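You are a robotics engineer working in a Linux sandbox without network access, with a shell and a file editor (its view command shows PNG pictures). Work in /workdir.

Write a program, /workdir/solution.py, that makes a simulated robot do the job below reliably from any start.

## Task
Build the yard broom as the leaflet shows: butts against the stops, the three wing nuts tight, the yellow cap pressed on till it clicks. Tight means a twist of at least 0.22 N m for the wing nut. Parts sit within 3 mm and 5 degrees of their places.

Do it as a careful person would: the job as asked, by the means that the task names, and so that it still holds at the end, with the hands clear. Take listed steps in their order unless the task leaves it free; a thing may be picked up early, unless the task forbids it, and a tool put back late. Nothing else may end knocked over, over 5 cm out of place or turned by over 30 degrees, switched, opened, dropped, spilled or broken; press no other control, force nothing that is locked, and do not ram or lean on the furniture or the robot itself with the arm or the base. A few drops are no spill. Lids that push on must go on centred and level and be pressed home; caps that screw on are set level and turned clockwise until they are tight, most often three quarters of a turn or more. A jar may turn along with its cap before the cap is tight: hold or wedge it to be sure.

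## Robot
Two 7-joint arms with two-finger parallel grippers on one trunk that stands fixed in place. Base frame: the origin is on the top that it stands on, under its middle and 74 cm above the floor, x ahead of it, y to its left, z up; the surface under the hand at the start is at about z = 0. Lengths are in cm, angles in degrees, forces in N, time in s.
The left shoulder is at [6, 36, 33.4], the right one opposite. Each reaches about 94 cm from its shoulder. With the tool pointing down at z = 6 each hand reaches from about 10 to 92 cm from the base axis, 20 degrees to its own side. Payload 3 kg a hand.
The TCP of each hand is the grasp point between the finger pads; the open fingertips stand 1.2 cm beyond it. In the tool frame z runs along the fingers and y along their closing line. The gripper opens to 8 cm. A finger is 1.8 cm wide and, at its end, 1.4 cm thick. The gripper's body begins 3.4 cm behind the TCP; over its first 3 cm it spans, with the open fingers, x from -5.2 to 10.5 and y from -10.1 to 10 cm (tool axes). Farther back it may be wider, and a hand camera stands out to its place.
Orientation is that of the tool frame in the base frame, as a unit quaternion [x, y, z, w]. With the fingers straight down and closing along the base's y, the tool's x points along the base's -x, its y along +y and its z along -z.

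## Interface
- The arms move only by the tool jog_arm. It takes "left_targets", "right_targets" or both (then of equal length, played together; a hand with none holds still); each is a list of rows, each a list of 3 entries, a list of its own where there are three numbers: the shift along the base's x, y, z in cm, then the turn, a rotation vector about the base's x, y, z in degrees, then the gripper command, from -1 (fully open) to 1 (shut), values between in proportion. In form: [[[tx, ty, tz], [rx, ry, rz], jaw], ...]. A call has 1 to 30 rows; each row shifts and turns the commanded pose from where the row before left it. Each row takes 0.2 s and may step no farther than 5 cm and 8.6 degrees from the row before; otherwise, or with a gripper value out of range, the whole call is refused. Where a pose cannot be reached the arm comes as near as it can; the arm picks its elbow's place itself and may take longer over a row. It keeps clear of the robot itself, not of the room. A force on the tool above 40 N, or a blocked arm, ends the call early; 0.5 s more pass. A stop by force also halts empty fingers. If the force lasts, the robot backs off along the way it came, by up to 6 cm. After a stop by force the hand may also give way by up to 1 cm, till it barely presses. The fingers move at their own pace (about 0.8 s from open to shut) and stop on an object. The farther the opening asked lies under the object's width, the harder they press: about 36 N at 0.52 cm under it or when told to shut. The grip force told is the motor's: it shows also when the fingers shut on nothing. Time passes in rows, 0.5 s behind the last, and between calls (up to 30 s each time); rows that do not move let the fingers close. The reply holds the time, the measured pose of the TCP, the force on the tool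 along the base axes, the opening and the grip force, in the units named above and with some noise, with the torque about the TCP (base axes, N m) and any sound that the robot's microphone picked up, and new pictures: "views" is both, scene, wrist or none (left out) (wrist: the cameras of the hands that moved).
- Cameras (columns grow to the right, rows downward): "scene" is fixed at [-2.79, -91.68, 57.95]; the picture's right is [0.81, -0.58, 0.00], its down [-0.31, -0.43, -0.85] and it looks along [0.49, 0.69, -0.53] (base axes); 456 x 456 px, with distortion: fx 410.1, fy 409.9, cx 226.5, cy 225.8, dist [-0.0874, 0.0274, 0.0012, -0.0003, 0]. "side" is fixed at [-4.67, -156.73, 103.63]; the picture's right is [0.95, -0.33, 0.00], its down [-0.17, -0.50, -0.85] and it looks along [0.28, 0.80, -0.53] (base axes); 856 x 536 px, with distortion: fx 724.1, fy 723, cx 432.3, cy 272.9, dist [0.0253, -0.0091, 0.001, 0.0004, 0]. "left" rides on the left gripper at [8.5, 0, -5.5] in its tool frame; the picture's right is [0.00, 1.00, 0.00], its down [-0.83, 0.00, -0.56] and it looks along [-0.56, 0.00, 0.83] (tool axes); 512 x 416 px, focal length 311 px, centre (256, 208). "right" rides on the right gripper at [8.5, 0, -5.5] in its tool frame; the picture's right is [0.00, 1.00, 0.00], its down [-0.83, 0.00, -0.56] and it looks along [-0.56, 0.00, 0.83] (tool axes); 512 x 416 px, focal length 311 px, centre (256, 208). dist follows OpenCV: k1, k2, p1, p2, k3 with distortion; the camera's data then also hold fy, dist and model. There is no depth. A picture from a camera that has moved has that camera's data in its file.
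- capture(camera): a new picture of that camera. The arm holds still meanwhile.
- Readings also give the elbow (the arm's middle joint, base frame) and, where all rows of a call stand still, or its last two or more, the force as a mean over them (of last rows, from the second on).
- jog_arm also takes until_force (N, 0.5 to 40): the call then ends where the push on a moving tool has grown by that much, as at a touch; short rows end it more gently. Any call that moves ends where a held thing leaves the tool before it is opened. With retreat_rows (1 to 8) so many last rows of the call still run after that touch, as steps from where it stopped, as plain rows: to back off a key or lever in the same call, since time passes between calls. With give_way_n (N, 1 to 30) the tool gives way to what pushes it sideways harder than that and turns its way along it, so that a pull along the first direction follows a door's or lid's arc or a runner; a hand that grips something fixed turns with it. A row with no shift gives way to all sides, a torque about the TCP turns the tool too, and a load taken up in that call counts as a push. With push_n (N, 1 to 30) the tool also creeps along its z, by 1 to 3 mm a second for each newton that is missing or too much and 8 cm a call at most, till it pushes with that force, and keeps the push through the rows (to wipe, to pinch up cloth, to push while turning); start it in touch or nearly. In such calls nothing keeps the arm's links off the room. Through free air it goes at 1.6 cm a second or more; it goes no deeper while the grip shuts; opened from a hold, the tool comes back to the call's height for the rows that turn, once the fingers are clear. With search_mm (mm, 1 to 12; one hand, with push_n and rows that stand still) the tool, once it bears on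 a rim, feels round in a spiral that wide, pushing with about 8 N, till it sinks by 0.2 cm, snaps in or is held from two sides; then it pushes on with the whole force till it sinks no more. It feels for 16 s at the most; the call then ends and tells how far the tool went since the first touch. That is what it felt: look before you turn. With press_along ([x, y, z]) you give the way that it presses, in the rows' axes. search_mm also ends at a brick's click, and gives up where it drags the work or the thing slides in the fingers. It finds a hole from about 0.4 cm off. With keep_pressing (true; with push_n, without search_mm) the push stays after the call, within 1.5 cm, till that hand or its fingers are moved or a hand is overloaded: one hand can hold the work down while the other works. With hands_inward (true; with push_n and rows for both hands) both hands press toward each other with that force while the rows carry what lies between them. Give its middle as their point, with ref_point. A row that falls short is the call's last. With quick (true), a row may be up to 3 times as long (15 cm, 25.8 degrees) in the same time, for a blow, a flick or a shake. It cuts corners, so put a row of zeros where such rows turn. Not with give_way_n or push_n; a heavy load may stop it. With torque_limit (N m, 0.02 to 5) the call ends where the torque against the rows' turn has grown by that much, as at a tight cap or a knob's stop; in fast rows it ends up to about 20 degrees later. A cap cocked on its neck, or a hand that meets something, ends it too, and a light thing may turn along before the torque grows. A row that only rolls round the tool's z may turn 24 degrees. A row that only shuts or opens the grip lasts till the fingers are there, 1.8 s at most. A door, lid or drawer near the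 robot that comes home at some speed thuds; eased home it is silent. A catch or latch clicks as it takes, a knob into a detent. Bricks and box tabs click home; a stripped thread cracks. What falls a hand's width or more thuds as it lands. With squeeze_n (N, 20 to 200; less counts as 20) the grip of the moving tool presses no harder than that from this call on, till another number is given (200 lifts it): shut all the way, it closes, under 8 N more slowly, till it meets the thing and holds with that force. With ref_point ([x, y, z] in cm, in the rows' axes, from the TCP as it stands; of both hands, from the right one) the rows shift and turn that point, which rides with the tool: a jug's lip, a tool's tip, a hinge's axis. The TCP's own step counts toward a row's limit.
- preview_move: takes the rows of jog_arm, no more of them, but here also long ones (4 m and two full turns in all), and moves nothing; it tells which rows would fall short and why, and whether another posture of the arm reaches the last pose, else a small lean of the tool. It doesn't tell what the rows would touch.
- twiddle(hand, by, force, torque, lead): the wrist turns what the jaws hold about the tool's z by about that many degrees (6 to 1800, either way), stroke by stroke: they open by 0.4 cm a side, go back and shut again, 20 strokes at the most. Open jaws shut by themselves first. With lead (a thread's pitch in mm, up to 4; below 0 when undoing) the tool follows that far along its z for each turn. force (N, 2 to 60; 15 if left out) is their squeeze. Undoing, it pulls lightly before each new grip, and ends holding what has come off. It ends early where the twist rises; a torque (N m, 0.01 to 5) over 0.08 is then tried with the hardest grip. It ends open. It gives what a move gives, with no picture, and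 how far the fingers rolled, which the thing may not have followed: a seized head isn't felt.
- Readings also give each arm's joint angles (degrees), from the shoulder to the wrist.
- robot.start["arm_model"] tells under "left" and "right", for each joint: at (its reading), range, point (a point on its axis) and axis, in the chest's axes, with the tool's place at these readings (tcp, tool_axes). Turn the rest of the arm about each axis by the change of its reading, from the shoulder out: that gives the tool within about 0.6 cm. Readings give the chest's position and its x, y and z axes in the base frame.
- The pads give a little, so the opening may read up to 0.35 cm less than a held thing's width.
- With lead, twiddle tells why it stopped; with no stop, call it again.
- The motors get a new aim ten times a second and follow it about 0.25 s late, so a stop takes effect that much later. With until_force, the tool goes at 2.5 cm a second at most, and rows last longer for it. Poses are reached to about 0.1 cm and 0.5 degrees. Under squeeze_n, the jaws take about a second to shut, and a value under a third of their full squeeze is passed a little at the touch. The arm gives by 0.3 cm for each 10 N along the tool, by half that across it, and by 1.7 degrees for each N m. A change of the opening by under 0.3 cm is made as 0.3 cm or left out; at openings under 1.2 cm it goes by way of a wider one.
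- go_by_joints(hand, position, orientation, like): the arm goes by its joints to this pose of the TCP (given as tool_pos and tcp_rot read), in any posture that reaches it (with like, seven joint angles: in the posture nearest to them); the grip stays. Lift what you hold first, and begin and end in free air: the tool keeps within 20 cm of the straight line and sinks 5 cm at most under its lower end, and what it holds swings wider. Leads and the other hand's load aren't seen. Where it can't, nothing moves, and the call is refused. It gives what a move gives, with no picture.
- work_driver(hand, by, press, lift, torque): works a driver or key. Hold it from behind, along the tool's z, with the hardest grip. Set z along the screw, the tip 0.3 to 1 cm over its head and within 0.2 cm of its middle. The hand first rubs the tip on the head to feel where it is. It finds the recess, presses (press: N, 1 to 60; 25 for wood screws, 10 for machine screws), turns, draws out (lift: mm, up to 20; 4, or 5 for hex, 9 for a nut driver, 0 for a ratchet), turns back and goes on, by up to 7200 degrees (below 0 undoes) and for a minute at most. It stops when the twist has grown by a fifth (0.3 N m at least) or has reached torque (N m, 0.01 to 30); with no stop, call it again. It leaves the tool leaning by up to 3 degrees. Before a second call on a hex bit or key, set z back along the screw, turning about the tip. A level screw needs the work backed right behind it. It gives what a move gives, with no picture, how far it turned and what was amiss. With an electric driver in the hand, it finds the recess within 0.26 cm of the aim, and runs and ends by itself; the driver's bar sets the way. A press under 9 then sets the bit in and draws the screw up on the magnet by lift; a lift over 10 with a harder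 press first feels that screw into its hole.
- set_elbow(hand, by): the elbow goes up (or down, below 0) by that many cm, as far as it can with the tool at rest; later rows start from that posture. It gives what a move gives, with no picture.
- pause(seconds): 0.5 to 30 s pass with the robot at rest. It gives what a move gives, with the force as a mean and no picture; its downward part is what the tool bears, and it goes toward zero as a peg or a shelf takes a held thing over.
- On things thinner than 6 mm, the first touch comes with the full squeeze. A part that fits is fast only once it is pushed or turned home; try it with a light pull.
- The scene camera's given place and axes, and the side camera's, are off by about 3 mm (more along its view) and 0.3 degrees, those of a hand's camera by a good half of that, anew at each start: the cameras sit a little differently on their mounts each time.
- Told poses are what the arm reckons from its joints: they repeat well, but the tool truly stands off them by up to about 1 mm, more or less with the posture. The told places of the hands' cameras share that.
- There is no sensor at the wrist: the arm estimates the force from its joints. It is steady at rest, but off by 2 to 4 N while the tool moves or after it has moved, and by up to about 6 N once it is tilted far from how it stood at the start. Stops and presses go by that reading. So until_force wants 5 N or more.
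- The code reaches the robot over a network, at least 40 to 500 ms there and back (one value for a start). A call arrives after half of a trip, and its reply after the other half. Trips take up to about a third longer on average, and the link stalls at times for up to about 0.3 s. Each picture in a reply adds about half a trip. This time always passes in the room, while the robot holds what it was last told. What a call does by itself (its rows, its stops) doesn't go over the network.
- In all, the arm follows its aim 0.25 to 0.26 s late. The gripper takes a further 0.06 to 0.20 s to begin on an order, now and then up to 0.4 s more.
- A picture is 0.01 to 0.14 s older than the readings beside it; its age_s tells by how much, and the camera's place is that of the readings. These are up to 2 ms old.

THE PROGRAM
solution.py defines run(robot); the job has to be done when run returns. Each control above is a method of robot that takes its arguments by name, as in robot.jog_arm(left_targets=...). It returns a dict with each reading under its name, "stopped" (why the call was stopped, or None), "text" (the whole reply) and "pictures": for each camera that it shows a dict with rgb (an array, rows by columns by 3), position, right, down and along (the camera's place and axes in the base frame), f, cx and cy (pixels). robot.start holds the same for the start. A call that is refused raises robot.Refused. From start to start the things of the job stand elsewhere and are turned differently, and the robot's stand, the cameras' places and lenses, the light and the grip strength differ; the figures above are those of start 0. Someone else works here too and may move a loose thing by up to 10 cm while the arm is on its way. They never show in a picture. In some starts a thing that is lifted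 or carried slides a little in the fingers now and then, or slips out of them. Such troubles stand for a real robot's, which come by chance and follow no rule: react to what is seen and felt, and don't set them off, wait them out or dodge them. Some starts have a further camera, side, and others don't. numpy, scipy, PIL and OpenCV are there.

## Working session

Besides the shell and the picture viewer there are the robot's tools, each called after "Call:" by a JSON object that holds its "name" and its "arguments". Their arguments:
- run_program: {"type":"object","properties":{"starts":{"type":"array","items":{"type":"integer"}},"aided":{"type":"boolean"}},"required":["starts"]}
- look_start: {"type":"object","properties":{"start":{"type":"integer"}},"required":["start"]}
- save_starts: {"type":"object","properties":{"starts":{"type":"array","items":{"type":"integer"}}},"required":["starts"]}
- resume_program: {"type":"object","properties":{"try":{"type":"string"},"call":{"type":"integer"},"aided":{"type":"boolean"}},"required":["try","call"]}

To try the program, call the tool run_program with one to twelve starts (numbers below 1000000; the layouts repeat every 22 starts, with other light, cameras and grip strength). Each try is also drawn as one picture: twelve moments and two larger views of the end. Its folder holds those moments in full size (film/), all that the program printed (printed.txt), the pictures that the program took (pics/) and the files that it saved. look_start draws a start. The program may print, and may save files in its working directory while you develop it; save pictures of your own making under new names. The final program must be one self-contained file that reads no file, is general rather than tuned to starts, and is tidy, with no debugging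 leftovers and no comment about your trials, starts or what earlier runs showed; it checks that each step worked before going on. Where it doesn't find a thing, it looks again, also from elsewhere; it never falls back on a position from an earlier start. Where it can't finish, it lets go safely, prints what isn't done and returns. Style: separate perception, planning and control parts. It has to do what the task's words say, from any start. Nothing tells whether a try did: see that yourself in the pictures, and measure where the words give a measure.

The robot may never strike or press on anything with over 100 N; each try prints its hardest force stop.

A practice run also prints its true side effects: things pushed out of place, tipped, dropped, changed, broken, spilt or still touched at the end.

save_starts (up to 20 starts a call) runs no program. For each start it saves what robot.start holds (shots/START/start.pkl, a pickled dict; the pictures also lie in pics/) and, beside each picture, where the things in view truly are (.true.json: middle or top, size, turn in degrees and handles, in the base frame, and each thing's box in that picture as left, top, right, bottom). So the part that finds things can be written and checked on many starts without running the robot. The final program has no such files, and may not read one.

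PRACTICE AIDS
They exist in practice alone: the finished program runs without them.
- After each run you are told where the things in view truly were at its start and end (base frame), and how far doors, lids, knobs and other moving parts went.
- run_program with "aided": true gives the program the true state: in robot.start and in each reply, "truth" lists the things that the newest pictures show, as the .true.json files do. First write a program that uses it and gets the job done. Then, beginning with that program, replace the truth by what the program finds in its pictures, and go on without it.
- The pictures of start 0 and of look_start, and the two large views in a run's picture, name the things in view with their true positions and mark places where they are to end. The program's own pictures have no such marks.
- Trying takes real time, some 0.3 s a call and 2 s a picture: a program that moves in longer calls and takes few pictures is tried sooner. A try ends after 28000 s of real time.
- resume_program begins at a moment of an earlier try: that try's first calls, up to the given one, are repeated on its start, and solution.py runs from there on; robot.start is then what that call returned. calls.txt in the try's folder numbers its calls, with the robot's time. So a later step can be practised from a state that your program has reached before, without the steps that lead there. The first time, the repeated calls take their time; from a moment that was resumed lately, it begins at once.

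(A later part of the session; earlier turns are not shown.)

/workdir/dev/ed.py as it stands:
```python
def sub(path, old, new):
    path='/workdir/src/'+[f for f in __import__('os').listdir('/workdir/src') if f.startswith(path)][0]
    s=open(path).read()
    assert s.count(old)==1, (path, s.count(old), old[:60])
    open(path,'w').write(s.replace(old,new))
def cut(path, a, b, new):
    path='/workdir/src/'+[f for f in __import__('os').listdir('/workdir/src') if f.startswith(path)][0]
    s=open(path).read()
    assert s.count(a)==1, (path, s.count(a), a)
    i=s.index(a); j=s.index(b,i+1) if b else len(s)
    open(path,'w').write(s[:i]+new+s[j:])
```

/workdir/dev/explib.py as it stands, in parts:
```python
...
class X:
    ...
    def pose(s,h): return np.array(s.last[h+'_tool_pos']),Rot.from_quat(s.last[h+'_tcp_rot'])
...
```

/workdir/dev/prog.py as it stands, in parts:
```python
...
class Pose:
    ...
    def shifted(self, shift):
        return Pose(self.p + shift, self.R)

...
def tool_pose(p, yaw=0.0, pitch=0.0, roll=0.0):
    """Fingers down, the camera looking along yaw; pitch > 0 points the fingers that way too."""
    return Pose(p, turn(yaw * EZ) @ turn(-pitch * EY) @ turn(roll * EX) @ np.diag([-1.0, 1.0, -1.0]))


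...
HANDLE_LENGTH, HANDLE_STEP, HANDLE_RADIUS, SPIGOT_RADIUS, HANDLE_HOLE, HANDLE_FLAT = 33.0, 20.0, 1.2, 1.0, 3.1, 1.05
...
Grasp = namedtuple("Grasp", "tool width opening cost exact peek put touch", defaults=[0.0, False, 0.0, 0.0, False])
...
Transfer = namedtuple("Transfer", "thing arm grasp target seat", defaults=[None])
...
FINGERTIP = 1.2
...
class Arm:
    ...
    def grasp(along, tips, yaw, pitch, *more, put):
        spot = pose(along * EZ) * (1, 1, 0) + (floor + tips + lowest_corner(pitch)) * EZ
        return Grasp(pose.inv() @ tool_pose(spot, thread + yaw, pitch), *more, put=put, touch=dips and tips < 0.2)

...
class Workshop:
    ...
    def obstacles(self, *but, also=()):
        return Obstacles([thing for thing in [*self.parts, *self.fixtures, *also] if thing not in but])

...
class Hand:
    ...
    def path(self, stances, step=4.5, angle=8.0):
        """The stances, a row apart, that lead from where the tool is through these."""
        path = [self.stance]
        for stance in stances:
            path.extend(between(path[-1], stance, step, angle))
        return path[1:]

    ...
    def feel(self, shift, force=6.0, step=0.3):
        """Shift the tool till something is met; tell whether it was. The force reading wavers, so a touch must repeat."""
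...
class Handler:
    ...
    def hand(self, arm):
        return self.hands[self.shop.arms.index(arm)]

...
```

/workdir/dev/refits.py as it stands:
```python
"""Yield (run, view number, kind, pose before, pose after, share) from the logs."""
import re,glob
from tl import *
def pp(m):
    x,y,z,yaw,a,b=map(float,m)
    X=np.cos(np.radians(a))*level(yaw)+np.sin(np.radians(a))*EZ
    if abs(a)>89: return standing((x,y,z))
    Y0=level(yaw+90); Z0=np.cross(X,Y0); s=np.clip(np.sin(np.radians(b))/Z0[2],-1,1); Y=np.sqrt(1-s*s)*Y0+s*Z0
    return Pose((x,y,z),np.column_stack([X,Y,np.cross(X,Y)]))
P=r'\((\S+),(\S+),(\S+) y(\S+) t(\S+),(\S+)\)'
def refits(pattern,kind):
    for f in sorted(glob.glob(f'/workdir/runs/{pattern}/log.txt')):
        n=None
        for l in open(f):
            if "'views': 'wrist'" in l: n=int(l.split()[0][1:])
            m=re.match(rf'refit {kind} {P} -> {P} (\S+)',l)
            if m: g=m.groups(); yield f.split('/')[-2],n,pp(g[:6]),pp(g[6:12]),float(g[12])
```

```bash
cd /workdir && cat src/p60*.py && cat src/p50*.py
```

```text
class Handler:
    """Finds, takes, carries and sets down things with both hands, and checks each of these."""

    def __init__(self, robot):
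        start = robot.start
        arms = [Arm(side, start["arm_model"][side], start["chest position"]) for side in ("left", "right")]
        self.robot, self.hands, self.shop = robot, [Hand(robot, arm) for arm in arms], Workshop(arms)
        self.together = False

    def hand(self, arm):
        return self.hands[self.shop.arms.index(arm)]

    def other(self, hand):
        return self.hands[1 - self.hands.index(hand)]

    def travel(self, hand, goal, then=()):
        """Bring a hand to a stance by a clear route, from which it can also go on through those of then."""
        load = moved(hand.held, balls(hand.load.kind.solids)) if hand.load else None
        other = self.other(hand)
        routes = self.shop.routes(hand.arm, hand.stance, goal, hand.opening, load, self.shop.obstacles(hand.load),
                                  other.arm.barrier(other.stance))
        for route in itertools.islice(routes, 8):
            if hand.reaches([*route, *then]):
                hand.follow(route, 3.5 if hand.load else 4.8)
                return
        self.shop.refused.append((hand.arm, [goal, *then][-1]))
        raise NoWay(f"the {hand.side} hand has no clear way")

    def park(self, hand):
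        if np.linalg.norm(hand.tool.p - hand.arm.parking[:3]) > 2.0:
            self.travel(hand, hand.arm.parking)

    def bring(self, hand, goal, then=()):
        """Travel, with the other hand out of the way unless the two work together."""
        if not self.together:
            self.park(self.other(hand))
        self.travel(hand, goal, then)

    def bring_to_any(self, hand, goals):
        for goal in goals:
            with contextlib.suppress(NoWay):
                return self.bring(hand, goal)
        raise NoWay(f"the {hand.side} hand has no clear way")

    def survey(self, tour):
        """Pictures of the table from high up, as near these places as the arms get, with the cameras calibrated."""
        pictures = {hand: [] for hand in self.hands}
        for side, x, y, pitch, roll in tour:
            hand = self.hands[side]
            with contextlib.suppress(Trouble):
                hand.follow([np.array([x, y, 36, 0, pitch, roll], float)], 4.8)
            if pitch < -20:
                pictures[hand].append(hand.picture())
        for hand in self.hands:
            calibrate(hand.camera, pictures[hand], hand.width)
        return [View(picture, hand.camera, hand.width) for hand in self.hands for picture in pictures[hand]]

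    def look_down(self, point, height, hand=None):
        """A view from as nearly over a point, and at this height, as can be had: by this hand, or else by either."""
        for z, shift in itertools.product(sorted({height, 22, 28}, key=lambda z: abs(z - height)), (0, -5, 5, -9)):
            eye = np.array([point[0] + shift, point[1], z])
            for each in [hand] if hand else sorted(self.hands, key=lambda h: abs(np.linalg.norm(eye - h.arm.shoulder) - 48)):
                each.opening = 8.0
                with contextlib.suppress(NoWay):
                    self.bring_to_any(each, self.shop.viewpoints(each.arm, eye, each.stance)[:3])
                    return each.look()
        raise NoWay("no hand can look there")

    def sightings(self, kind, views, examined, near=None):
        """The poses at which these views show things of a kind that are not yet accounted for.

        Washers and nuts show only as specks from afar, so each new speck gets a close look, the nearest first.
        """
        shop = self.shop
        if kind not in SMALL_PARTS:
            yield from (pose for pose in kind.find(views) if shop.is_new(kind, pose))
            return
        spots = find_specks(views, shop.vacant) + find_blots(views, shop.one(COVER).pose)
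        for spot in spots if near is None else sorted(spots, key=lambda spot: np.linalg.norm(spot - near)):
            if shop.is_new(kind, Pose(spot)) and all(np.linalg.norm((spot - other)[:2]) > 2.0 for other in examined):
                examined.append(spot)
                with contextlib.suppress(NoWay):
                    view = self.look_down(spot, 17)
                    fits = [kind.find(spot, floor, [view]) for floor in shop.floors(spot)]
                    log('speck', spot, [(fp(fit.pose), round(fit.share, 2)) for fit in fits])
                    yield from (pose for pose in good(fits, 0.6 if kind is WASHER else 0.5)[:1] if shop.is_new(kind, pose))

    def search(self, kind, near):
        """Look for a thing: over a place, round about that, and then all over the table."""
        about = [near + 12 * level(yaw) for yaw in (90, 270, 0, 180)]
        far = sorted(self.shop.lookouts(), key=lambda spot: np.linalg.norm(spot - near[:2]))
        views, examined = [], []
        for point, height in [(near, 24)] * (kind in SMALL_PARTS) + [(point, 36) for point in [near, *about, *far]]:
            with contextlib.suppress(NoWay):
                views.append(self.look_down(point, height))
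                for pose in self.sightings(kind, views[-3:], examined, near):
                    log('found', kind.name, fp(pose))
                    return pose
        raise Trouble(f"a {kind.name} is not to be found")

    def gauge(self, thing):
        """Measure, from two sides, the height and the tilt of a thing that lies on top of others."""
        aside = 6 * (thing.pose.R[:, 0] + thing.pose.R[:, 1])
        with contextlib.suppress(NoWay):
            views = [self.look_down(thing.middle + side * aside, 28) for side in (1, -1)]
            fit = fit_fallen(thing.kind.shape, thing.pose, views, middle_of(thing.kind))
            log('gauged', fp(thing.pose), '->', fp(fit.pose), round(fit.share, 2))
            if fit.share > 0.35:
                thing.pose = fit.pose

    def find_again(self, thing):
        """Find a thing that is lost. It may lie on top of others, or have fallen into a seat."""
        shop, kind = self.shop, thing.kind
        thing.pose, thing.seat, thing.lost = kind.rest(thing.pose), None, True
        pose = self.search(kind, thing.middle)
        if kind is GRIP and pose.R[:, 0] @ thing.pose.R[:, 0] < 0 and not is_upright(pose, 0):
            pose = half_turned(pose, GRIP_LENGTH)
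        thing.pose, thing.roll = pose, thing.roll * (np.linalg.norm(pose.p - thing.pose.p) < 1.0)
        if (kind not in (*SMALL_PARTS, CAP) and not is_upright(pose, 0)
                and (lowest(thing.body) > 0.3 or not is_level(pose) or shop.obstacles(thing).near(thing.body, -0.2))):
            self.gauge(thing)
        thing.seat, thing.lost = shop.seat_at(kind, thing.pose), False
        if thing.seat:
            thing.pose = shop.site @ thing.seat
        else:
            thing.home, thing.half_turns = False, 0

    def refit(self, thing, view):
        """Correct a thing's pose from a close view; tell whether it is still there."""
        fit = fit_again(thing.kind, thing.pose, self.shop.floors(thing.middle), view)
        log('refit', thing.kind.name, fp(thing.pose), '->', fp(fit.pose), round(fit.share, 2), round(fit.ends, 2))
        there = fit.share > (0.35 if thing.kind is COVER and thing.seat else 0.45)
        if there:
            thing.pose = fit.pose
        return there

    def top_view(self, hand, thing):
        """A view of a thing from where the hand is or, if that is too slanting to measure by, from above."""
        if unit((hand.tool @ CAMERA_MOUNT).p - thing.middle)[2] < 0.6 and not is_upright(thing.pose, 0):
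            with contextlib.suppress(NoWay):
                return self.look_down(thing.middle, 17, hand)
        return hand.look()

    def confirm(self, thing, view):
        if not self.refit(thing, view):
            thing.lost = True
            raise Trouble(f"the {thing.kind.name} is not where it was")

    def reach_for(self, hand, thing, grasp):
        """Look at a thing from close by, and bring the fingers down to their place on it."""
        hand.opening, before = grasp.opening, thing.pose
        goal = hand.arm.stance(thing.pose @ grasp.tool)
        self.bring(hand, backed(goal, HOVER, grasp.peek), [backed(goal, HOVER), goal])
        if grasp.opening:
            view = self.top_view(hand, thing) if abs(goal[4]) > 15 else hand.look()
            self.confirm(thing, view)
            if thing.kind is HANDLE and grasp.peek:
                thing.pose, thing.roll = on_its_hole(thing.pose, view)
                log('ROLL', thing.roll)
                if abs(thing.roll) > MOST_ROLL:
                    thing.lost = True
                    raise Trouble("the hole of the handle does not face up")
        body = moved(thing.pose @ grasp.tool, gripper_balls(round(grasp.opening, 1)))
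        if thing.pose.R[:, 2] @ before.R[:, 2] < 0.97 or not thing.seat and self.shop.obstacles(thing).near(body, -0.1):
            raise Trouble(f"the {thing.kind.name} does not lie as it did")
        hand.opening, goal = grasp.opening, hand.arm.stance(thing.pose @ grasp.tool)
        along = stance_axes(goal)[:, 2]
        if abs(goal[4] - hand.stance[4]) > 5 or abs(goal[3] - hand.stance[3]) > 10:
            self.travel(hand, backed(goal, HOVER), [goal])
        hand.move(backed(goal, HOVER), backed(goal, LIFT))
        hand.settle(backed(goal, LIFT), 0.06 if thing.kind in SMALL_PARTS else 0.12)
        depth = hand.tool.p[2] - goal[2] + grasp.touch * (0.4 if grasp.opening else 1.0)
        if hand.feel(along * depth / -along[2], 8.0, 0.5) and hand.tool.p[2] > goal[2] + (0.3 if grasp.opening else 1.0):
            self.fail_at(hand, thing, f"the fingers met something over the {thing.kind.name}")

    def fail_at(self, hand, thing, message):
        """Give up this way of getting at a thing, and have the thing looked for anew."""
        self.shop.refused.append((hand.arm, hand.stance))
        thing.lost = not thing.seat
        raise Trouble(message)

    def seize(self, hand, thing, grasp):
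        self.reach_for(hand, thing, grasp)
        hand.shut()
        log('width', hand.width, 'expected', grasp.width)
        if not hand.grips(grasp.width):
            self.fail_at(hand, thing, f"the fingers missed the {thing.kind.name}")

    def take(self, way):
        thing, hand, grasp = way.thing, self.hand(way.arm), way.grasp
        self.seize(hand, thing, grasp)
        hand.grasp, hand.source = grasp, thing.pose
        off = (hand.tool.inv() @ thing.pose @ grasp.tool).p
        hand.hold(thing, grasp.tool.inv().shifted(off * (1, 0, 1)) @ Pose(R=turn(thing.roll * bool(grasp.peek) * EX)))
        hand.seen = hand.held
        if thing.kind is BUNDLE and grasp.peek:
            hand.seen = self.see_load(hand)
        hand.withdraw()
        return hand

    def see_load(self, hand):
        """How the load sits in the fingers, by the hand's camera."""
        kind = hand.load.kind
        slack = (0.5, 0.05, 0.15, {HANDLE.name: 8, COVER.name: 2}.get(kind.name, 0.3), 1.0 if kind is BUNDLE else 3.0, 0.5)
        view = hand.look()
        fit = max((fit_pose(kind.shape, hand.load.pose.shifted(shift * hand.tool.R[:, 0]), [view], slack,
                            (9, 6, 4, 3, 2, 1.5), hand.tool) for shift in (0, 0.25, -0.25, 0.5, -0.5, 0.8, -0.8)),
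                  key=lambda fit: fit.share + 0.3 * fit.ends - 0.25 * np.linalg.norm((hand.tool @ hand.seen).p - fit.pose.p))
        held = hand.tool.inv() @ fit.pose
        change = held @ hand.held.inv()
        log('in hand', kind.name, change.p, turn_vector(change.R), round(fit.share, 2), round(fit.ends, 2))
        if fit.share < 0.3 or not hand.grips(hand.grasp.width):
            raise Trouble(f"the {kind.name} is not in the fingers as it was taken")
        return held

    def check_load(self, hand):
        """Allow for what the load has slid in the fingers; tell by how much it has turned.

        Small parts are measured better before they are taken, so there only a clear slip counts.
        """
        seen = self.see_load(hand)
        change = seen @ hand.seen.inv()
        turned = np.linalg.norm(turn_vector(change.R))
        if hand.load.kind not in SMALL_PARTS or np.linalg.norm(seen.p - hand.seen.p) > 0.18 or turned > 4.0:
            hand.seen = seen
            hand.hold(hand.load, change @ hand.held)
        return turned

    def set_down(self, hand, target, resting):
        """Let the load go at a target, and see whether it has come to rest as foreseen."""
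        thing, goal = hand.load, hand.arm.stance(target @ hand.grasp.tool)
        self.bring(hand, backed(raised(goal, LIFT), HOVER - LIFT), [goal])
        hand.move(raised(goal, LIFT), raised(goal, 1.5), step=2.5)
        hand.sink(goal[2])
        hand.open(hand.grasp.opening)
        thing.pose = resting
        hand.move(backed(hand.stance, LIFT), backed(hand.stance, HOVER), step=2.5)
        if not self.refit(thing, self.top_view(hand, thing)):
            self.find_again(thing)

    def drag(self, way):
        """Pull a thing along under the shut fingers, and see where it has got to."""
        thing, hand, shift = way.thing, self.hand(way.arm), way.target.p - way.thing.pose.p
        self.reach_for(hand, thing, way.grasp)
        self.shop.refused.append((hand.arm, hand.stance))
        thing.pose, thing.lost, thing.roll = way.target, True, 0.0
        hand.jog([hand.row(shift / 15)] * 15, push_n=6)
        hand.withdraw()
        self.find_again(thing)

    def transfer(self, way):
        if way.grasp.opening:
            self.set_down(self.take(way), way.target, way.thing.kind.rest(way.target))
        else:
            self.drag(way)

    def free_hands(self):
        """Put back what the hands hold, unless it is in its seat, and draw them off."""
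        self.together = False
        for hand in self.hands:
            hand.jog([hand.row()])
            if hand.load and (hand.load.seat or not hand.grips(hand.grasp.width)):
                hand.load.lost, hand.load = not hand.load.seat, None
            if not hand.load and hand.opening < hand.width + 0.3:
                hand.open(min(hand.width + 1.2, 8.0))
            if hand.tool.p[2] < 12:
                hand.withdraw()
        for hand in self.hands:
            if hand.load:
                self.set_down(hand, hand.source, hand.source)

    def find_broom(self):
        """Look for the broom's head round where it was."""
        head = self.shop.head()
        view = self.look_down(head.middle, 36)
        poses = [head.pose @ Pose.flat(0, 0, 0, yaw) for yaw in range(-21, 22, 3)]
        head.pose, = search_pose(head.kind.shape, poses, [view], level_shifts(10.5, 0.3), 2.5)
        self.sight_broom(view)

    def sight_broom(self, view):
        head = self.shop.head()
        self.confirm(head, view)
        self.shop.set_site(rests_level(0)(head.pose))

    def recover(self):
        """Free the hands and find what was lost. Parts that are fast in the broom are found with it."""
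        self.free_hands()
        fast = [t for t in self.shop.parts if t.lost and t.seat and t.kind not in (BUNDLE, *SMALL_PARTS)]
        if fast and self.shop.fitted(BUNDLE):
            self.find_broom()
            for thing in fast:
                thing.lost = False
        for thing in self.shop.parts:
            if thing.lost:
                self.find_again(thing)

    def stand_down(self):
        """Leave nothing in the hands, and take them out of the way. What cannot be put back is lowered where it is."""
        with contextlib.suppress(Trouble, self.robot.Refused):
            self.free_hands()
        for hand in self.hands:
            with contextlib.suppress(Trouble, self.robot.Refused):
                if hand.load:
                    hand.sink(hand.tool.p[2] - lowest(hand.load.body))
                    hand.open(hand.grasp.opening)
                    hand.withdraw()
                if hand.arm.parking is not None:
                    self.park(hand)


# ======================================================================================
# Control
# ======================================================================================

class Hand:
    """One arm with its gripper and its camera. It keeps the last readings and knows its load."""

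    def __init__(self, robot, arm):
        self.robot, self.arm, self.side = robot, arm, arm.side
        self.camera = Camera()
        self.bias = np.zeros(3)
        self.opening = 8.0
        self.load = self.held = self.seen = self.grasp = self.source = None
        self.clicked = False
        self.read(robot.start)

    def read(self, reply):
        mine = {key[len(self.side) + 1:]: value for key, value in reply.items() if key.startswith(self.side)}
        self.tool = Pose(mine["tool_pos"] + self.bias, Rotation.from_quat(mine["tcp_rot"]).as_matrix())
        self.width, self.force, self.moment = mine["width"], np.array(mine["wrist_force"]), np.array(mine["moment"])
        self.stopped, self.reply = reply["stopped"], reply
        self.clicked |= any(sound in str(reply.get("heard")) for sound in ("click", "snap"))
        if self.load:
            self.load.pose = self.tool @ self.held

    @property
    def stance(self):
        return self.arm.stance(self.tool)

    def path(self, stances, step=4.5, angle=8.0):
        """The stances, a row apart, that lead from where the tool is through these."""
        path = [self.stance]
        for stance in stances:
            path.extend(between(path[-1], stance, step, angle))
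        return path[1:]

    def rows(self, stances, step=4.9, angle=8.5):
        poses = [stance_pose(stance) for stance in [self.stance, *self.path(stances, step, angle)]]
        return [self.row(b.p - a.p, turn_vector(b.R @ a.R.T)) for a, b in zip(poses, poses[1:])]

    def row(self, shift=(0, 0, 0), spin=(0, 0, 0)):
        return [[float(x) for x in shift], [float(x) for x in spin], float(np.clip(1 - self.opening / 4, -1, 1))]

    def jog(self, rows, **options):
        self.read(self.robot.jog_arm(**{self.side + "_targets": rows}, **options))
        if self.load and "left the tool" in str(self.stopped):
            raise Trouble(f"the {self.load.kind.name} slipped out of the fingers")

    def reaches(self, stances):
        """Ask the robot whether the arm gets through these stances."""
        reply = self.robot.preview_move(**{self.side + "_targets": self.rows(stances, 40.0, 40.0)[:30]})
        return not reply.get(self.side + " hand would fall short")

    def square(self):
        """The elbow drifts sideways as the arm moves about; bring it back while the tool stays."""
        joints, elbow = self.reply[self.side + "_joint angles"], self.reply[self.side + "_elbow"]
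        if abs(joints[2]) > (3 if elbow[1] > self.arm.wall - 19 else 22) and self.tool.p[2] > 7.0:
            with contextlib.suppress(self.robot.Refused):
                self.read(self.robot.go_by_joints(
                    hand=self.side, position=self.reply[self.side + "_tool_pos"],
                    orientation=self.reply[self.side + "_tcp_rot"],
                    like=[float(angle) for angle in self.arm.squared(self.stance, joints)]))

    def move(self, *stances, step=4.5):
        """Go a short way through free air."""
        self.jog(self.rows(stances, step)[:30])
        if self.stopped or np.linalg.norm(stances[-1][:3] - self.tool.p) > 1.0:
            raise Trouble(f"the {self.side} arm was held up: {self.stopped or 'out of reach'}")

    def follow(self, route, step):
        """Go a long way; beside a wall in short legs, so that the elbow cannot drift into it."""
        path, size = self.path(route, step), 3 if self.arm.cramped else 26
        for first in range(0, len(path), size):
            self.square()
            self.move(*path[first:first + size], step=4.9)
        self.square()

    def settle(self, stance, within=0.12, points=((0, 0, 0),)):
        """Bring these points of the tool right over their places at a stance.

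        The joints stick in small steps, so the tool is lifted a little and comes down anew till it is there.
        """
        goal = stance_pose(stance)
        for attempt in range(16):
            if np.linalg.norm((goal(points) - self.tool(points)) * (1, 1, 0.3), axis=1).max() < within + 0.003 * attempt:
                return
            self.jog([self.row(goal.p - self.tool.p + 0.8 * EZ, turn_vector(goal.R @ self.tool.R.T)), self.row()]
                     + [self.row(-drop * EZ) for drop in (0.4, 0.25, 0.15)])

    def push(self, shift, force, step):
        """Shift the tool slowly, and at last more slowly, till it pushes with this force; tell whether it came to that."""
        length = np.linalg.norm(shift)
        slow = min(length, 0.6)
        counts = (int(np.clip(np.ceil((length - slow) / step), 0, 24)), int(np.clip(np.ceil(slow / min(step, 0.15)), 1, 6)))
        self.jog([self.row(unit(shift) * part / count) for part, count in zip((length - slow, slow), counts)
                  for _ in range(count)], until_force=force)
        return bool(self.stopped)

    def feel(self, shift, force=6.0, step=0.3):
        """Shift the tool till something is met; tell whether it was. The force reading wavers, so a touch must repeat."""
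        goal, met = self.tool.p + shift, np.inf
        for _ in range(4):
            left = (goal - self.tool.p) @ unit(shift)
            if not self.push(left * unit(shift), force, step if met == np.inf else 0.15):
                return False
            left = (goal - self.tool.p) @ unit(shift)
            if left < 0.15 or met - left < 0.15:
                break
            met = left
        return True

    def sink(self, height, force=6.0, step=0.3):
        return self.feel((height - self.tool.p[2]) * EZ, force, step)

    def stroke(self, step, **options):
        """Turn the upright tool clockwise about itself, as far as the wrist goes with ease; tell whether it was stopped."""
        angle = min(self.arm.mid_yaw(self.tool.p) - 90 - self.stance[3], -step)
        count = min(int(np.ceil(-angle / step - 0.1)), 30)
        self.jog([self.row(spin=angle / count * EZ)] * count, **options)
        return bool(self.stopped)

    def open(self, opening):
        self.opening, self.load = opening, None
        self.jog([self.row()])

    def shut(self):
        self.opening = 0.0
        self.jog([self.row()])

    def hold(self, thing, held):
        self.load, self.held = thing, held
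        thing.pose = self.tool @ held

    def placing(self, pose):
        """The stance that puts the load at this pose."""
        return self.arm.stance(pose @ self.held.inv())

    def grips(self, width):
        return -0.55 < self.width - width < 0.35

    def withdraw(self):
        """Straight up from among the things, then back along the tool as far as the arm goes."""
        up = raised(self.stance, LIFT)
        self.jog(self.rows([up, backed(up, HOVER - LIFT)], 2.5))
        if self.stopped:
            raise Trouble(f"the {self.side} arm was held up: {self.stopped}")

    def picture(self):
        self.jog([self.row()], views="wrist")
        return self.reply["pictures"][self.side]

    def look(self):
        """Take a picture, and from now on count the tool's place as that picture does."""
        view = View(self.picture(), self.camera, self.width)
        self.bias += view.tool.p - self.tool.p
        self.read(self.reply)
        return view
```

```bash
cd /workdir && grep -n "def rolling" -A32 src/p40_plan.py; grep -n "MOST_ROLL\|def drags\|def dragging" src/*.py; cat dev/full.py; cat dev/hooks.py; cat build.py
```

```text
842:    def rolling(self, handle):
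843-        """A stroke of the shut fingers across the handle that rolls its hole toward the top; None if there is no room."""
844-        others, aside = self.obstacles(handle), HANDLE_RADIUS * np.radians(np.clip(handle.roll, -55, 55))
845-        shift = aside * handle.pose.R[:, 1]
846-        for x, yaw, arm in itertools.product((15, 12.5, 17.5), (90, -90), self.arms):
847-            tool = tool_pose((x, -aside / 2, HANDLE_RADIUS + FINGERTIP), yaw)
848-            if (not others.near(handle.body + (*shift, 0), 0.1)
849-                    and all(self.allows(arm, (handle.pose @ tool).shifted(share * shift), 0.0, others) for share in (0, 2))):
850-                return Transfer(handle, arm, Grasp(tool, 0.0, 0.0, touch=True), handle.pose.shifted(2 * shift))
851-        return None
852-
853-    def make_way(self, things, seats=None):
854-        """A side step of one of these things or, failing that, of a thing that keeps the hands from one; at last a drag."""
855-        blockers = (other for thing in things for other in self.parts if other is not thing and not other.seat
856-                    and len(self.picks(thing, thing.pose, without=[other])) > len(self.picks(thing, thing.pose)))
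857-        stuck = [thing for thing in things if self.dragging and not self.picks(thing, thing.pose)]
858-        neighbours = (other for thing in stuck for other in self.in_the_way(thing.body, 2.0) if other is not thing)
859-        for way in itertools.chain((self.side_step(thing, seats) for thing in things), map(self.side_step, blockers),
860-                                   map(self.drag, itertools.chain(stuck, neighbours))):
861-            if way:
862-                return way
863-        raise Trouble(f"the {things[0].kind.name} cannot be moved")
864-
865-    def next_bundle(self):
866-        """A move toward filling the groove that has least in its way, best with a bundle that is in the way."""
867-        body = balls(BUNDLE.solids)
868-        blocked = {seat: self.in_the_way(moved(self.site @ seat, body), 2.0) for seat in self.free_seats(BUNDLE)}
869-        seat = min(blocked, key=lambda s: len(blocked[s]) - 0.9 * any(thing.kind is BUNDLE for thing in blocked[s]))
870-        bundles = sorted([thing for thing in blocked[seat] if thing.kind is BUNDLE] or self.loose(BUNDLE),
871-                         key=lambda bundle: -sum(bundle in things for things in blocked.values()))
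872-        if any(thing is not bundles[0] for thing in blocked[seat]):
873-            return self.make_way([t for t in blocked[seat] if t.kind is not BUNDLE] or bundles[::-1])
874-        ways = (way for bundle in bundles for way in self.deliveries(bundle, [seat]))
src/p40_plan.py:24:MOST_MOVES, MOST_TROUBLES, MOST_ROLL = 60, 10, 13.0
src/p40_plan.py:890:        if kind is HANDLE and abs(self.one(HANDLE).roll) > MOST_ROLL:
src/p60_handle.py:162:                if abs(thing.roll) > MOST_ROLL:
_run = run
MOST_TROUBLES = 6
def run(robot):
    job, t0 = Job(Spy(robot)), time.time()
    guarded(job, until=lambda: time.time() - t0 > 60 * 125)
    try: job.stand_down()
    except Exception: traceback.print_exc(file=_log); print('STAND DOWN FAILED')
    if job.undone(): print(job.undone())
    log('END', job.undone(), 'cpu', round(time.process_time()), 'wall min', round((time.time() - t0) / 60))


# ---------------- dev hooks (not in the final program) ----------------
import sys, pickle, time, os, traceback
np.set_printoptions(precision=2, suppress=True, linewidth=220)
_log = open('log.txt', 'w', buffering=1)
_out = sys.stdout
def log(*a): print(*a, file=_log)
def fp(p): return f'({p.p[0]:.2f},{p.p[1]:.2f},{p.p[2]:.2f} y{p.yaw:.1f} t{np.degrees(np.arcsin(np.clip(p.R[2,0],-1,1))):.1f},{np.degrees(np.arcsin(np.clip(p.R[2,1],-1,1))):.1f})'
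def swivel(r, h):
    sh = np.array([6, 36 if h == 'left' else -36, 33.4]); z = Rotation.from_quat(r[h + '_tcp_rot']).as_matrix()[:, 2]
    hub = np.array(r[h + '_tool_pos']) - 20.7 * z - sh
    return float(np.cross(EZ, unit(hub * (1, 1, 0))) @ (np.array(r[h + '_elbow']) - sh))
class Spy:
    def __init__(s, robot, n0=0): s.r = robot; s.n = n0; s.start = robot.start; s.Refused = robot.Refused
    def __getattr__(s, name):
        f = getattr(s.r, name)
        def call(**kw):
            r = f(**kw); s.n += 1; s.last = r
            hs = [h for h in ('left', 'right') if h + '_targets' in kw or kw.get('hand') == h]
            opts = {k: v for k, v in kw.items() if not k.endswith('_targets')}
            if name == 'preview_move':
                short = [r.get(h + ' hand would fall short') for h in hs]
                if any(short): log(f'  #{s.n} preview', hs, str(short)[:160])
                return r
            t = ''
            for h in hs:
                q = Rotation.from_matrix(Rotation.from_quat(r[h + '_tcp_rot']).as_matrix() * (-1, 1, -1)).as_euler('ZYX', degrees=True) * (1, -1, 1)
                t += f" {h[0].upper()}{len(kw.get(h + '_targets', []))} {np.array(r[h + '_tool_pos'])} {np.round(q, 1)} F{np.array(r[h + '_wrist_force'])} Mz{r[h + '_moment'][2]} w{r[h + '_width']} e{swivel(r, h):.0f}"
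            extra = {k: v for k, v in r.items() if not k.startswith(('left', 'right', 'chest')) and k not in ('text', 'clock', 'pictures', 'stopped', 'truth')}
            log(f"  #{s.n} {r['clock']:.1f}{'' if name == 'jog_arm' else ' ' + name}{t}", opts or '', r['stopped'] or '', extra or '')
            return r
        return call
_views = []
_look = Hand.look
def _spy_look(self):
    v = _look(self); v.n = self.robot.n
    P = dict(self.reply['pictures'][self.side]); P['rgb'] = np.asarray(P['rgb'], np.uint8)
    P.update(hand=self.side, width=self.width, offset=(self.camera.offset.p, self.camera.offset.R), gains=self.camera.gains, truth=self.reply.get('truth'))
    if SAVE_VIEWS: pickle.dump(P, open(f'v{v.n:04d}.pkl', 'wb'))
    return v
SAVE_VIEWS = True
Hand.look = _spy_look
KINDS = {k.name: k for k in list(globals().values()) if isinstance(k, Kind)}
class _P(pickle.Pickler):
    def persistent_id(s, o):
        if isinstance(o, Kind): return ('kind', o.name)
        if isinstance(o, Spy): return ('robot',)
        if isinstance(o, type) and o.__name__ in globals() and globals()[o.__name__] is o and o.__module__ == Pose.__module__: return ('class', o.__name__)
def save_state(job, name):
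    rep = {h: h.reply for h in job.hands}
    for h in job.hands: h.reply = None
    _P(open(f'ck_{name}.pkl', 'wb')).dump(job)
    for h in job.hands: h.reply = rep[h]
    log(f'== checkpoint {name} at call {job.hands[0].robot.n}')
    open('ck.txt', 'a').write(f'{name} {job.hands[0].robot.n}\n')
def load_state(robot, run, name):
    n = [int(l.split()[1]) for l in open(f'/workdir/runs/{run}/ck.txt') if l.split()[0] == name][-1]
    spy = Spy(robot, n)
    class U(pickle.Unpickler):
        def persistent_load(s, pid): return KINDS[pid[1]] if pid[0] == 'kind' else spy if pid[0] == 'robot' else globals()[pid[1]]
    job = U(open(f'/workdir/runs/{run}/ck_{name}.pkl', 'rb')).load()
    for h in job.hands: h.read(robot.start)
    return job
_survey = Handler.survey
def _spy_survey(self, tour):
    pics = []; _pic = Hand.picture
    def pic(h):
        P = _pic(h); Q = dict(P); Q['rgb'] = np.asarray(Q['rgb'], np.uint8); Q.update(hand=h.side, width=h.width); pics.append(Q); return P
    Hand.picture = pic
    try: return _survey(self, tour)
    finally:
        Hand.picture = _pic
        k0 = len([f for f in os.listdir('.') if f.startswith('sv')])
        for k, Q in enumerate(pics): pickle.dump(Q, open(f'sv{k0 + k}.pkl', 'wb'))
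Handler.survey = _spy_survey
def dump_shop(w, name='shop.pkl'):
    pickle.dump(([(t.kind.name, t.pose.p, t.pose.R) for t in w.parts], [(t.kind.name, t.pose.p, t.pose.R) for t in w.fixtures]), open(name, 'wb'))
def checkpoint(job):
    save_state(job, f'p{job.progress():g}'); log('cpu', round(time.process_time()))
def guarded(job, **kw):
    try: job.work(**kw); print('done' if not job.undone() else 'paused')
    except Exception:
        traceback.print_exc(file=_log); print('FAILED', traceback.format_exc()[-250:]); save_state(job, 'fail')
import glob,sys
parts=sorted(glob.glob('/workdir/src/p*.py'))
code=''.join(open(p).read() for p in parts)
open('/workdir/dev/prog.py','w').write(code)
if len(sys.argv)>1:
    extra='' if sys.argv[1]=='final' else open('/workdir/dev/hooks.py').read()+''.join(open(f'/workdir/dev/{a}').read() for a in sys.argv[1:] if a!='dbg')
    open('/workdir/solution.py','w').write(code+extra)
```

```bash
cd /workdir && cat tmp/p2.py; cat tmp/s2.py; cat dev/lg.sh
```

```text
import sys; sys.path.insert(0,'/workdir/dev')
from tl import *
buf=[]
def log(*a):
    if a[0]=='   ': buf.append(a[1][:4]+a[2][0].upper()+('' if isinstance(a[3],str) else '>%.0f,%.0f'%tuple(a[3])))
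    else:
        t=' '.join(b for b in buf if '>' in b or VERB>400); print('  ',*a,'|',t[-VERB:],flush=True); buf.clear()
prog.log=log; prog.fp=lambda p:f'({p.p[0]:.0f},{p.p[1]:.0f},{p.yaw:.0f})'
import os
VERB=int(os.environ.get('VERB',150))
KINDS={k.name:k for k in vars(prog).values() if isinstance(k,Kind)}
S0=pickle.load(open('/workdir/shots/0/start.pkl','rb'))
EXTRA={12:[lying_nut((60.5,10,.7),40),Pose.flat(50.3,-3,.8,0)],15:[Pose((43.31,27.72,.7),lying_nut((0,0,0),139.7-90).R)]}
def shop(s,run=None):
    d=run or sorted(glob.glob(f'/workdir/runs/02[234]_start{s}/shop.pkl'))[-1]
    parts,fx=pickle.load(open(d,'rb'))
    w=Workshop([Arm(h,S0['arm_model'][h],S0['chest position']) for h in('left','right')])
    w.parts=[Thing(KINDS[n],Pose(p,R)) for n,p,R in parts]; w.fixtures=[Thing(KINDS[n],Pose(p,R)) for n,p,R in fx]
    wall=w.all(WALL)[-1].pose.p[1]
    for arm,other in zip(w.arms,w.arms[::-1]):
        arm.wall=wall; arm.parking=w.parking_stance(arm); w.barriers[other]=arm.barrier(arm.parking)
    if not run:
        if s==18: w.parts=[t for t in w.parts if not(t.kind is NUT and t.pose.p[0]<25)]+[Thing(NUT,Pose((61.46,47.02,.7),lying_nut((0,0,0),-44.5+90).R))]
        if s==13: [t for t in w.all(NUT) if abs(t.pose.p[1]-24.6)<.5][0].pose.p[2]=1.5
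        w.parts+=[Thing(NUT,p) for p in EXTRA.get(s,[])]
    return w
def plan(s):
    w=shop(s); t=time.time(); print('start',s,'tray',prog.fp(w.one(TRAY).pose))
    try: w.choose_site()
    except Trouble as e: print('  FAIL',e,round(time.time()-t)); return
    print('  ->',prog.fp(w.site),round(time.time()-t),flush=True)
if __name__=='__main__':
    for s in sys.argv[1:]: plan(int(s))
import sys; sys.path.insert(0,'/workdir/dev')
from refits import *
ds=sorted(glob.glob('runs/02[234]_*')+glob.glob('runs/036_*'))[int(sys.argv[1])::2]
for d in [d for d in ds if glob.glob(d+'/sv7.pkl')]:
    txt=open(d+'/log.txt').read(); vs=survey_views(d[5:]); out=[]; t=time.time()
    for k in (SHELL,BUNDLE,BAR,HANDLE,COVER,GRIP,CAP,TRAY):
        old=[pp(m)(middle_of(k)) for m in re.findall(rf'stock {k.name} {P}',txt)]
        new=[p(middle_of(k)) for p in k.find(vs)]
        if k is BUNDLE: new=new[:8]
        else: new=new[:1]
        e=[min([np.linalg.norm(n-o) for n in new],default=99) for o in old]
        if len(new)!=len(old) or max(e,default=0)>0.25: out.append(f'{k.name} {len(old)}/{len(new)} {max(e,default=0):.2f}')
    print(d[5:],out,round(time.time()-t),flush=True)
#!/bin/bash
# lg.sh RUN START FROM TO [width]
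sed -n "$3,$4p" /workdir/runs/$1*_start$2/log.txt | grep -v '^    \|\^\^\|~~\|^  File\|^Traceback\|^<run_path' | sed "s/{'views': 'wrist'}/V/; s/{'hand'.*//; s/{'until_force': \([0-9.]*\)}/U\1/; s/  */ /g; s/; another posture of the arm reaches the last pose/;AP/; s/the arm would meet/meet/" | sed "s/ {'hardest.*//; s/ {'stops so far.*//" | cut -c1-${5:-150}
```

```bash
cd /workdir && cat > tmp/e1.py <<'E'
import sys; sys.path.insert(0,'/workdir/dev')
from ed import *
sub('p40','''        others, aside = self.obstacles(handle), HANDLE_RADIUS * np.radians(np.clip(handle.roll, -55, 55))
        shift = aside * handle.pose.R[:, 1]
''','''        others = self.obstacles(handle)
        aside = HANDLE_RADIUS * np.radians(np.clip(handle.roll, -70, 70)) + 0.2 * np.sign(handle.roll)
        shift = aside * handle.pose.R[:, 1]
''')
sub('p40','''0.0, others) for share in (0, 2))):
                return Transfer(handle, arm, Grasp(tool, 0.0, 0.0, touch=True), handle.pose.shifted(2 * shift))''','''0.0, others) for share in (0, 1))):
                return Transfer(handle, arm, Grasp(tool, 0.0, 0.0, touch=True), handle.pose.shifted(shift))''')
sub('p40','tool = tool_pose((x, -aside / 2, HANDLE_RADIUS + FINGERTIP), yaw)','tool = tool_pose((x, -aside / 4, HANDLE_RADIUS + FINGERTIP), yaw)')
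sub('p60','''        if hand.feel(along * depth / -along[2], 8.0, 0.5) and hand.tool.p[2] > goal[2] + (0.3 if grasp.opening else 1.0):''',
'''        met = hand.feel(along * depth / -along[2], 8.0, 0.5 if grasp.opening else 0.15)
        if met and hand.tool.p[2] > goal[2] + (0.3 if grasp.opening else 1.0):''')
E
python3 tmp/e1.py && python3 build.py full.py && grep -n "^def lying_nut" -A12 src/*.py && sed -i 's/lying_nut((60.5,10,.7),40)/lying_nut((60.5,10,0),40)/' tmp/p2.py && (timeout 500 python3 tmp/p2.py 0 2 2>&1 | tail -12 | cut -c1-250)
```

```text
src/p30_find.py:77:def lying_nut(spot, yaw, dip=0.0, roll=0.0):
src/p30_find.py-78-    """The pose of a nut on its side, with the top of its boss over this spot of the floor and its thread along yaw."""
src/p30_find.py-79-    axes = turn(yaw * EZ) @ turn((90 + dip) * EY) @ turn((90 + roll) * EZ)
src/p30_find.py-80-    return Pose(spot + BOSS_RADIUS * np.cos(np.radians(dip)) * EZ, axes) @ Pose(-BOSS_HEIGHT * EZ)
src/p30_find.py-81-
src/p30_find.py-82-
src/p30_find.py-83-def nut_rest(pose, floor=0.0):
src/p30_find.py-84-    """How a nut comes to rest from this pose: on its base, on the side of its boss, or on boss and wings."""
src/p30_find.py-85-    if is_upright(pose, 2):
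src/p30_find.py-86-        return Pose.flat(*pose.p[:2], floor, pose.yaw)
src/p30_find.py-87-    return lying_nut((*pose(BOSS_HEIGHT * EZ)[:2], floor), heading(pose.R[:, 2]), NUT_DIP * (pose.R[2, 2] < -0.25))
src/p30_find.py-88-
src/p30_find.py-89-
start 0 tray (54,4,3)
   site (34,-2,-82) -5.3 -1.1 | gripR>16,-4 wingR>16,6 bundL>44,-38 bundR>52,-34 wingL>52,-16 wingL>52,24 capL>16,2
   site (32,-2,-66) -5.0 -0.2 | gripR>46,26 bundL>44,-38 bundR>36,-24 handR>48,-40 wingR>48,-16 wingL>44,-10 wingL>44,14 capL>50,-16
   site (35,-2,-54) -5.0 -0.2 | gripR>46,26 bundL>44,-38 bundR>36,-24 wingL>44,16 wingR>36,-20 wingL>36,-18 wingL>44,-38 capL>34,-18
  -> (34,-2,-82) 33
start 2 tray (53,29,2)
   site (41,8,94) -5.5 -1.3 | gripL>18,-0 handR>20,16 capR>60,10 wingL>30,16 bundL>20,-16 wingL>62,18 wingL>54,48
   site (31,8,74) -5.5 -1.3 | gripL>42,60 handL>34,54 capR>50,2 bundL>40,24 wingR>48,-10 wingR>54,8 wingL>48,10
   site (34,8,82) -5.5 -0.7 | gripL>44,62 handL>36,56 capR>50,0 bundL>36,40 wingL>56,6 wingR>52,-8 wingR>54,8 wingL>52,8
  -> (41,8,94) 32
```

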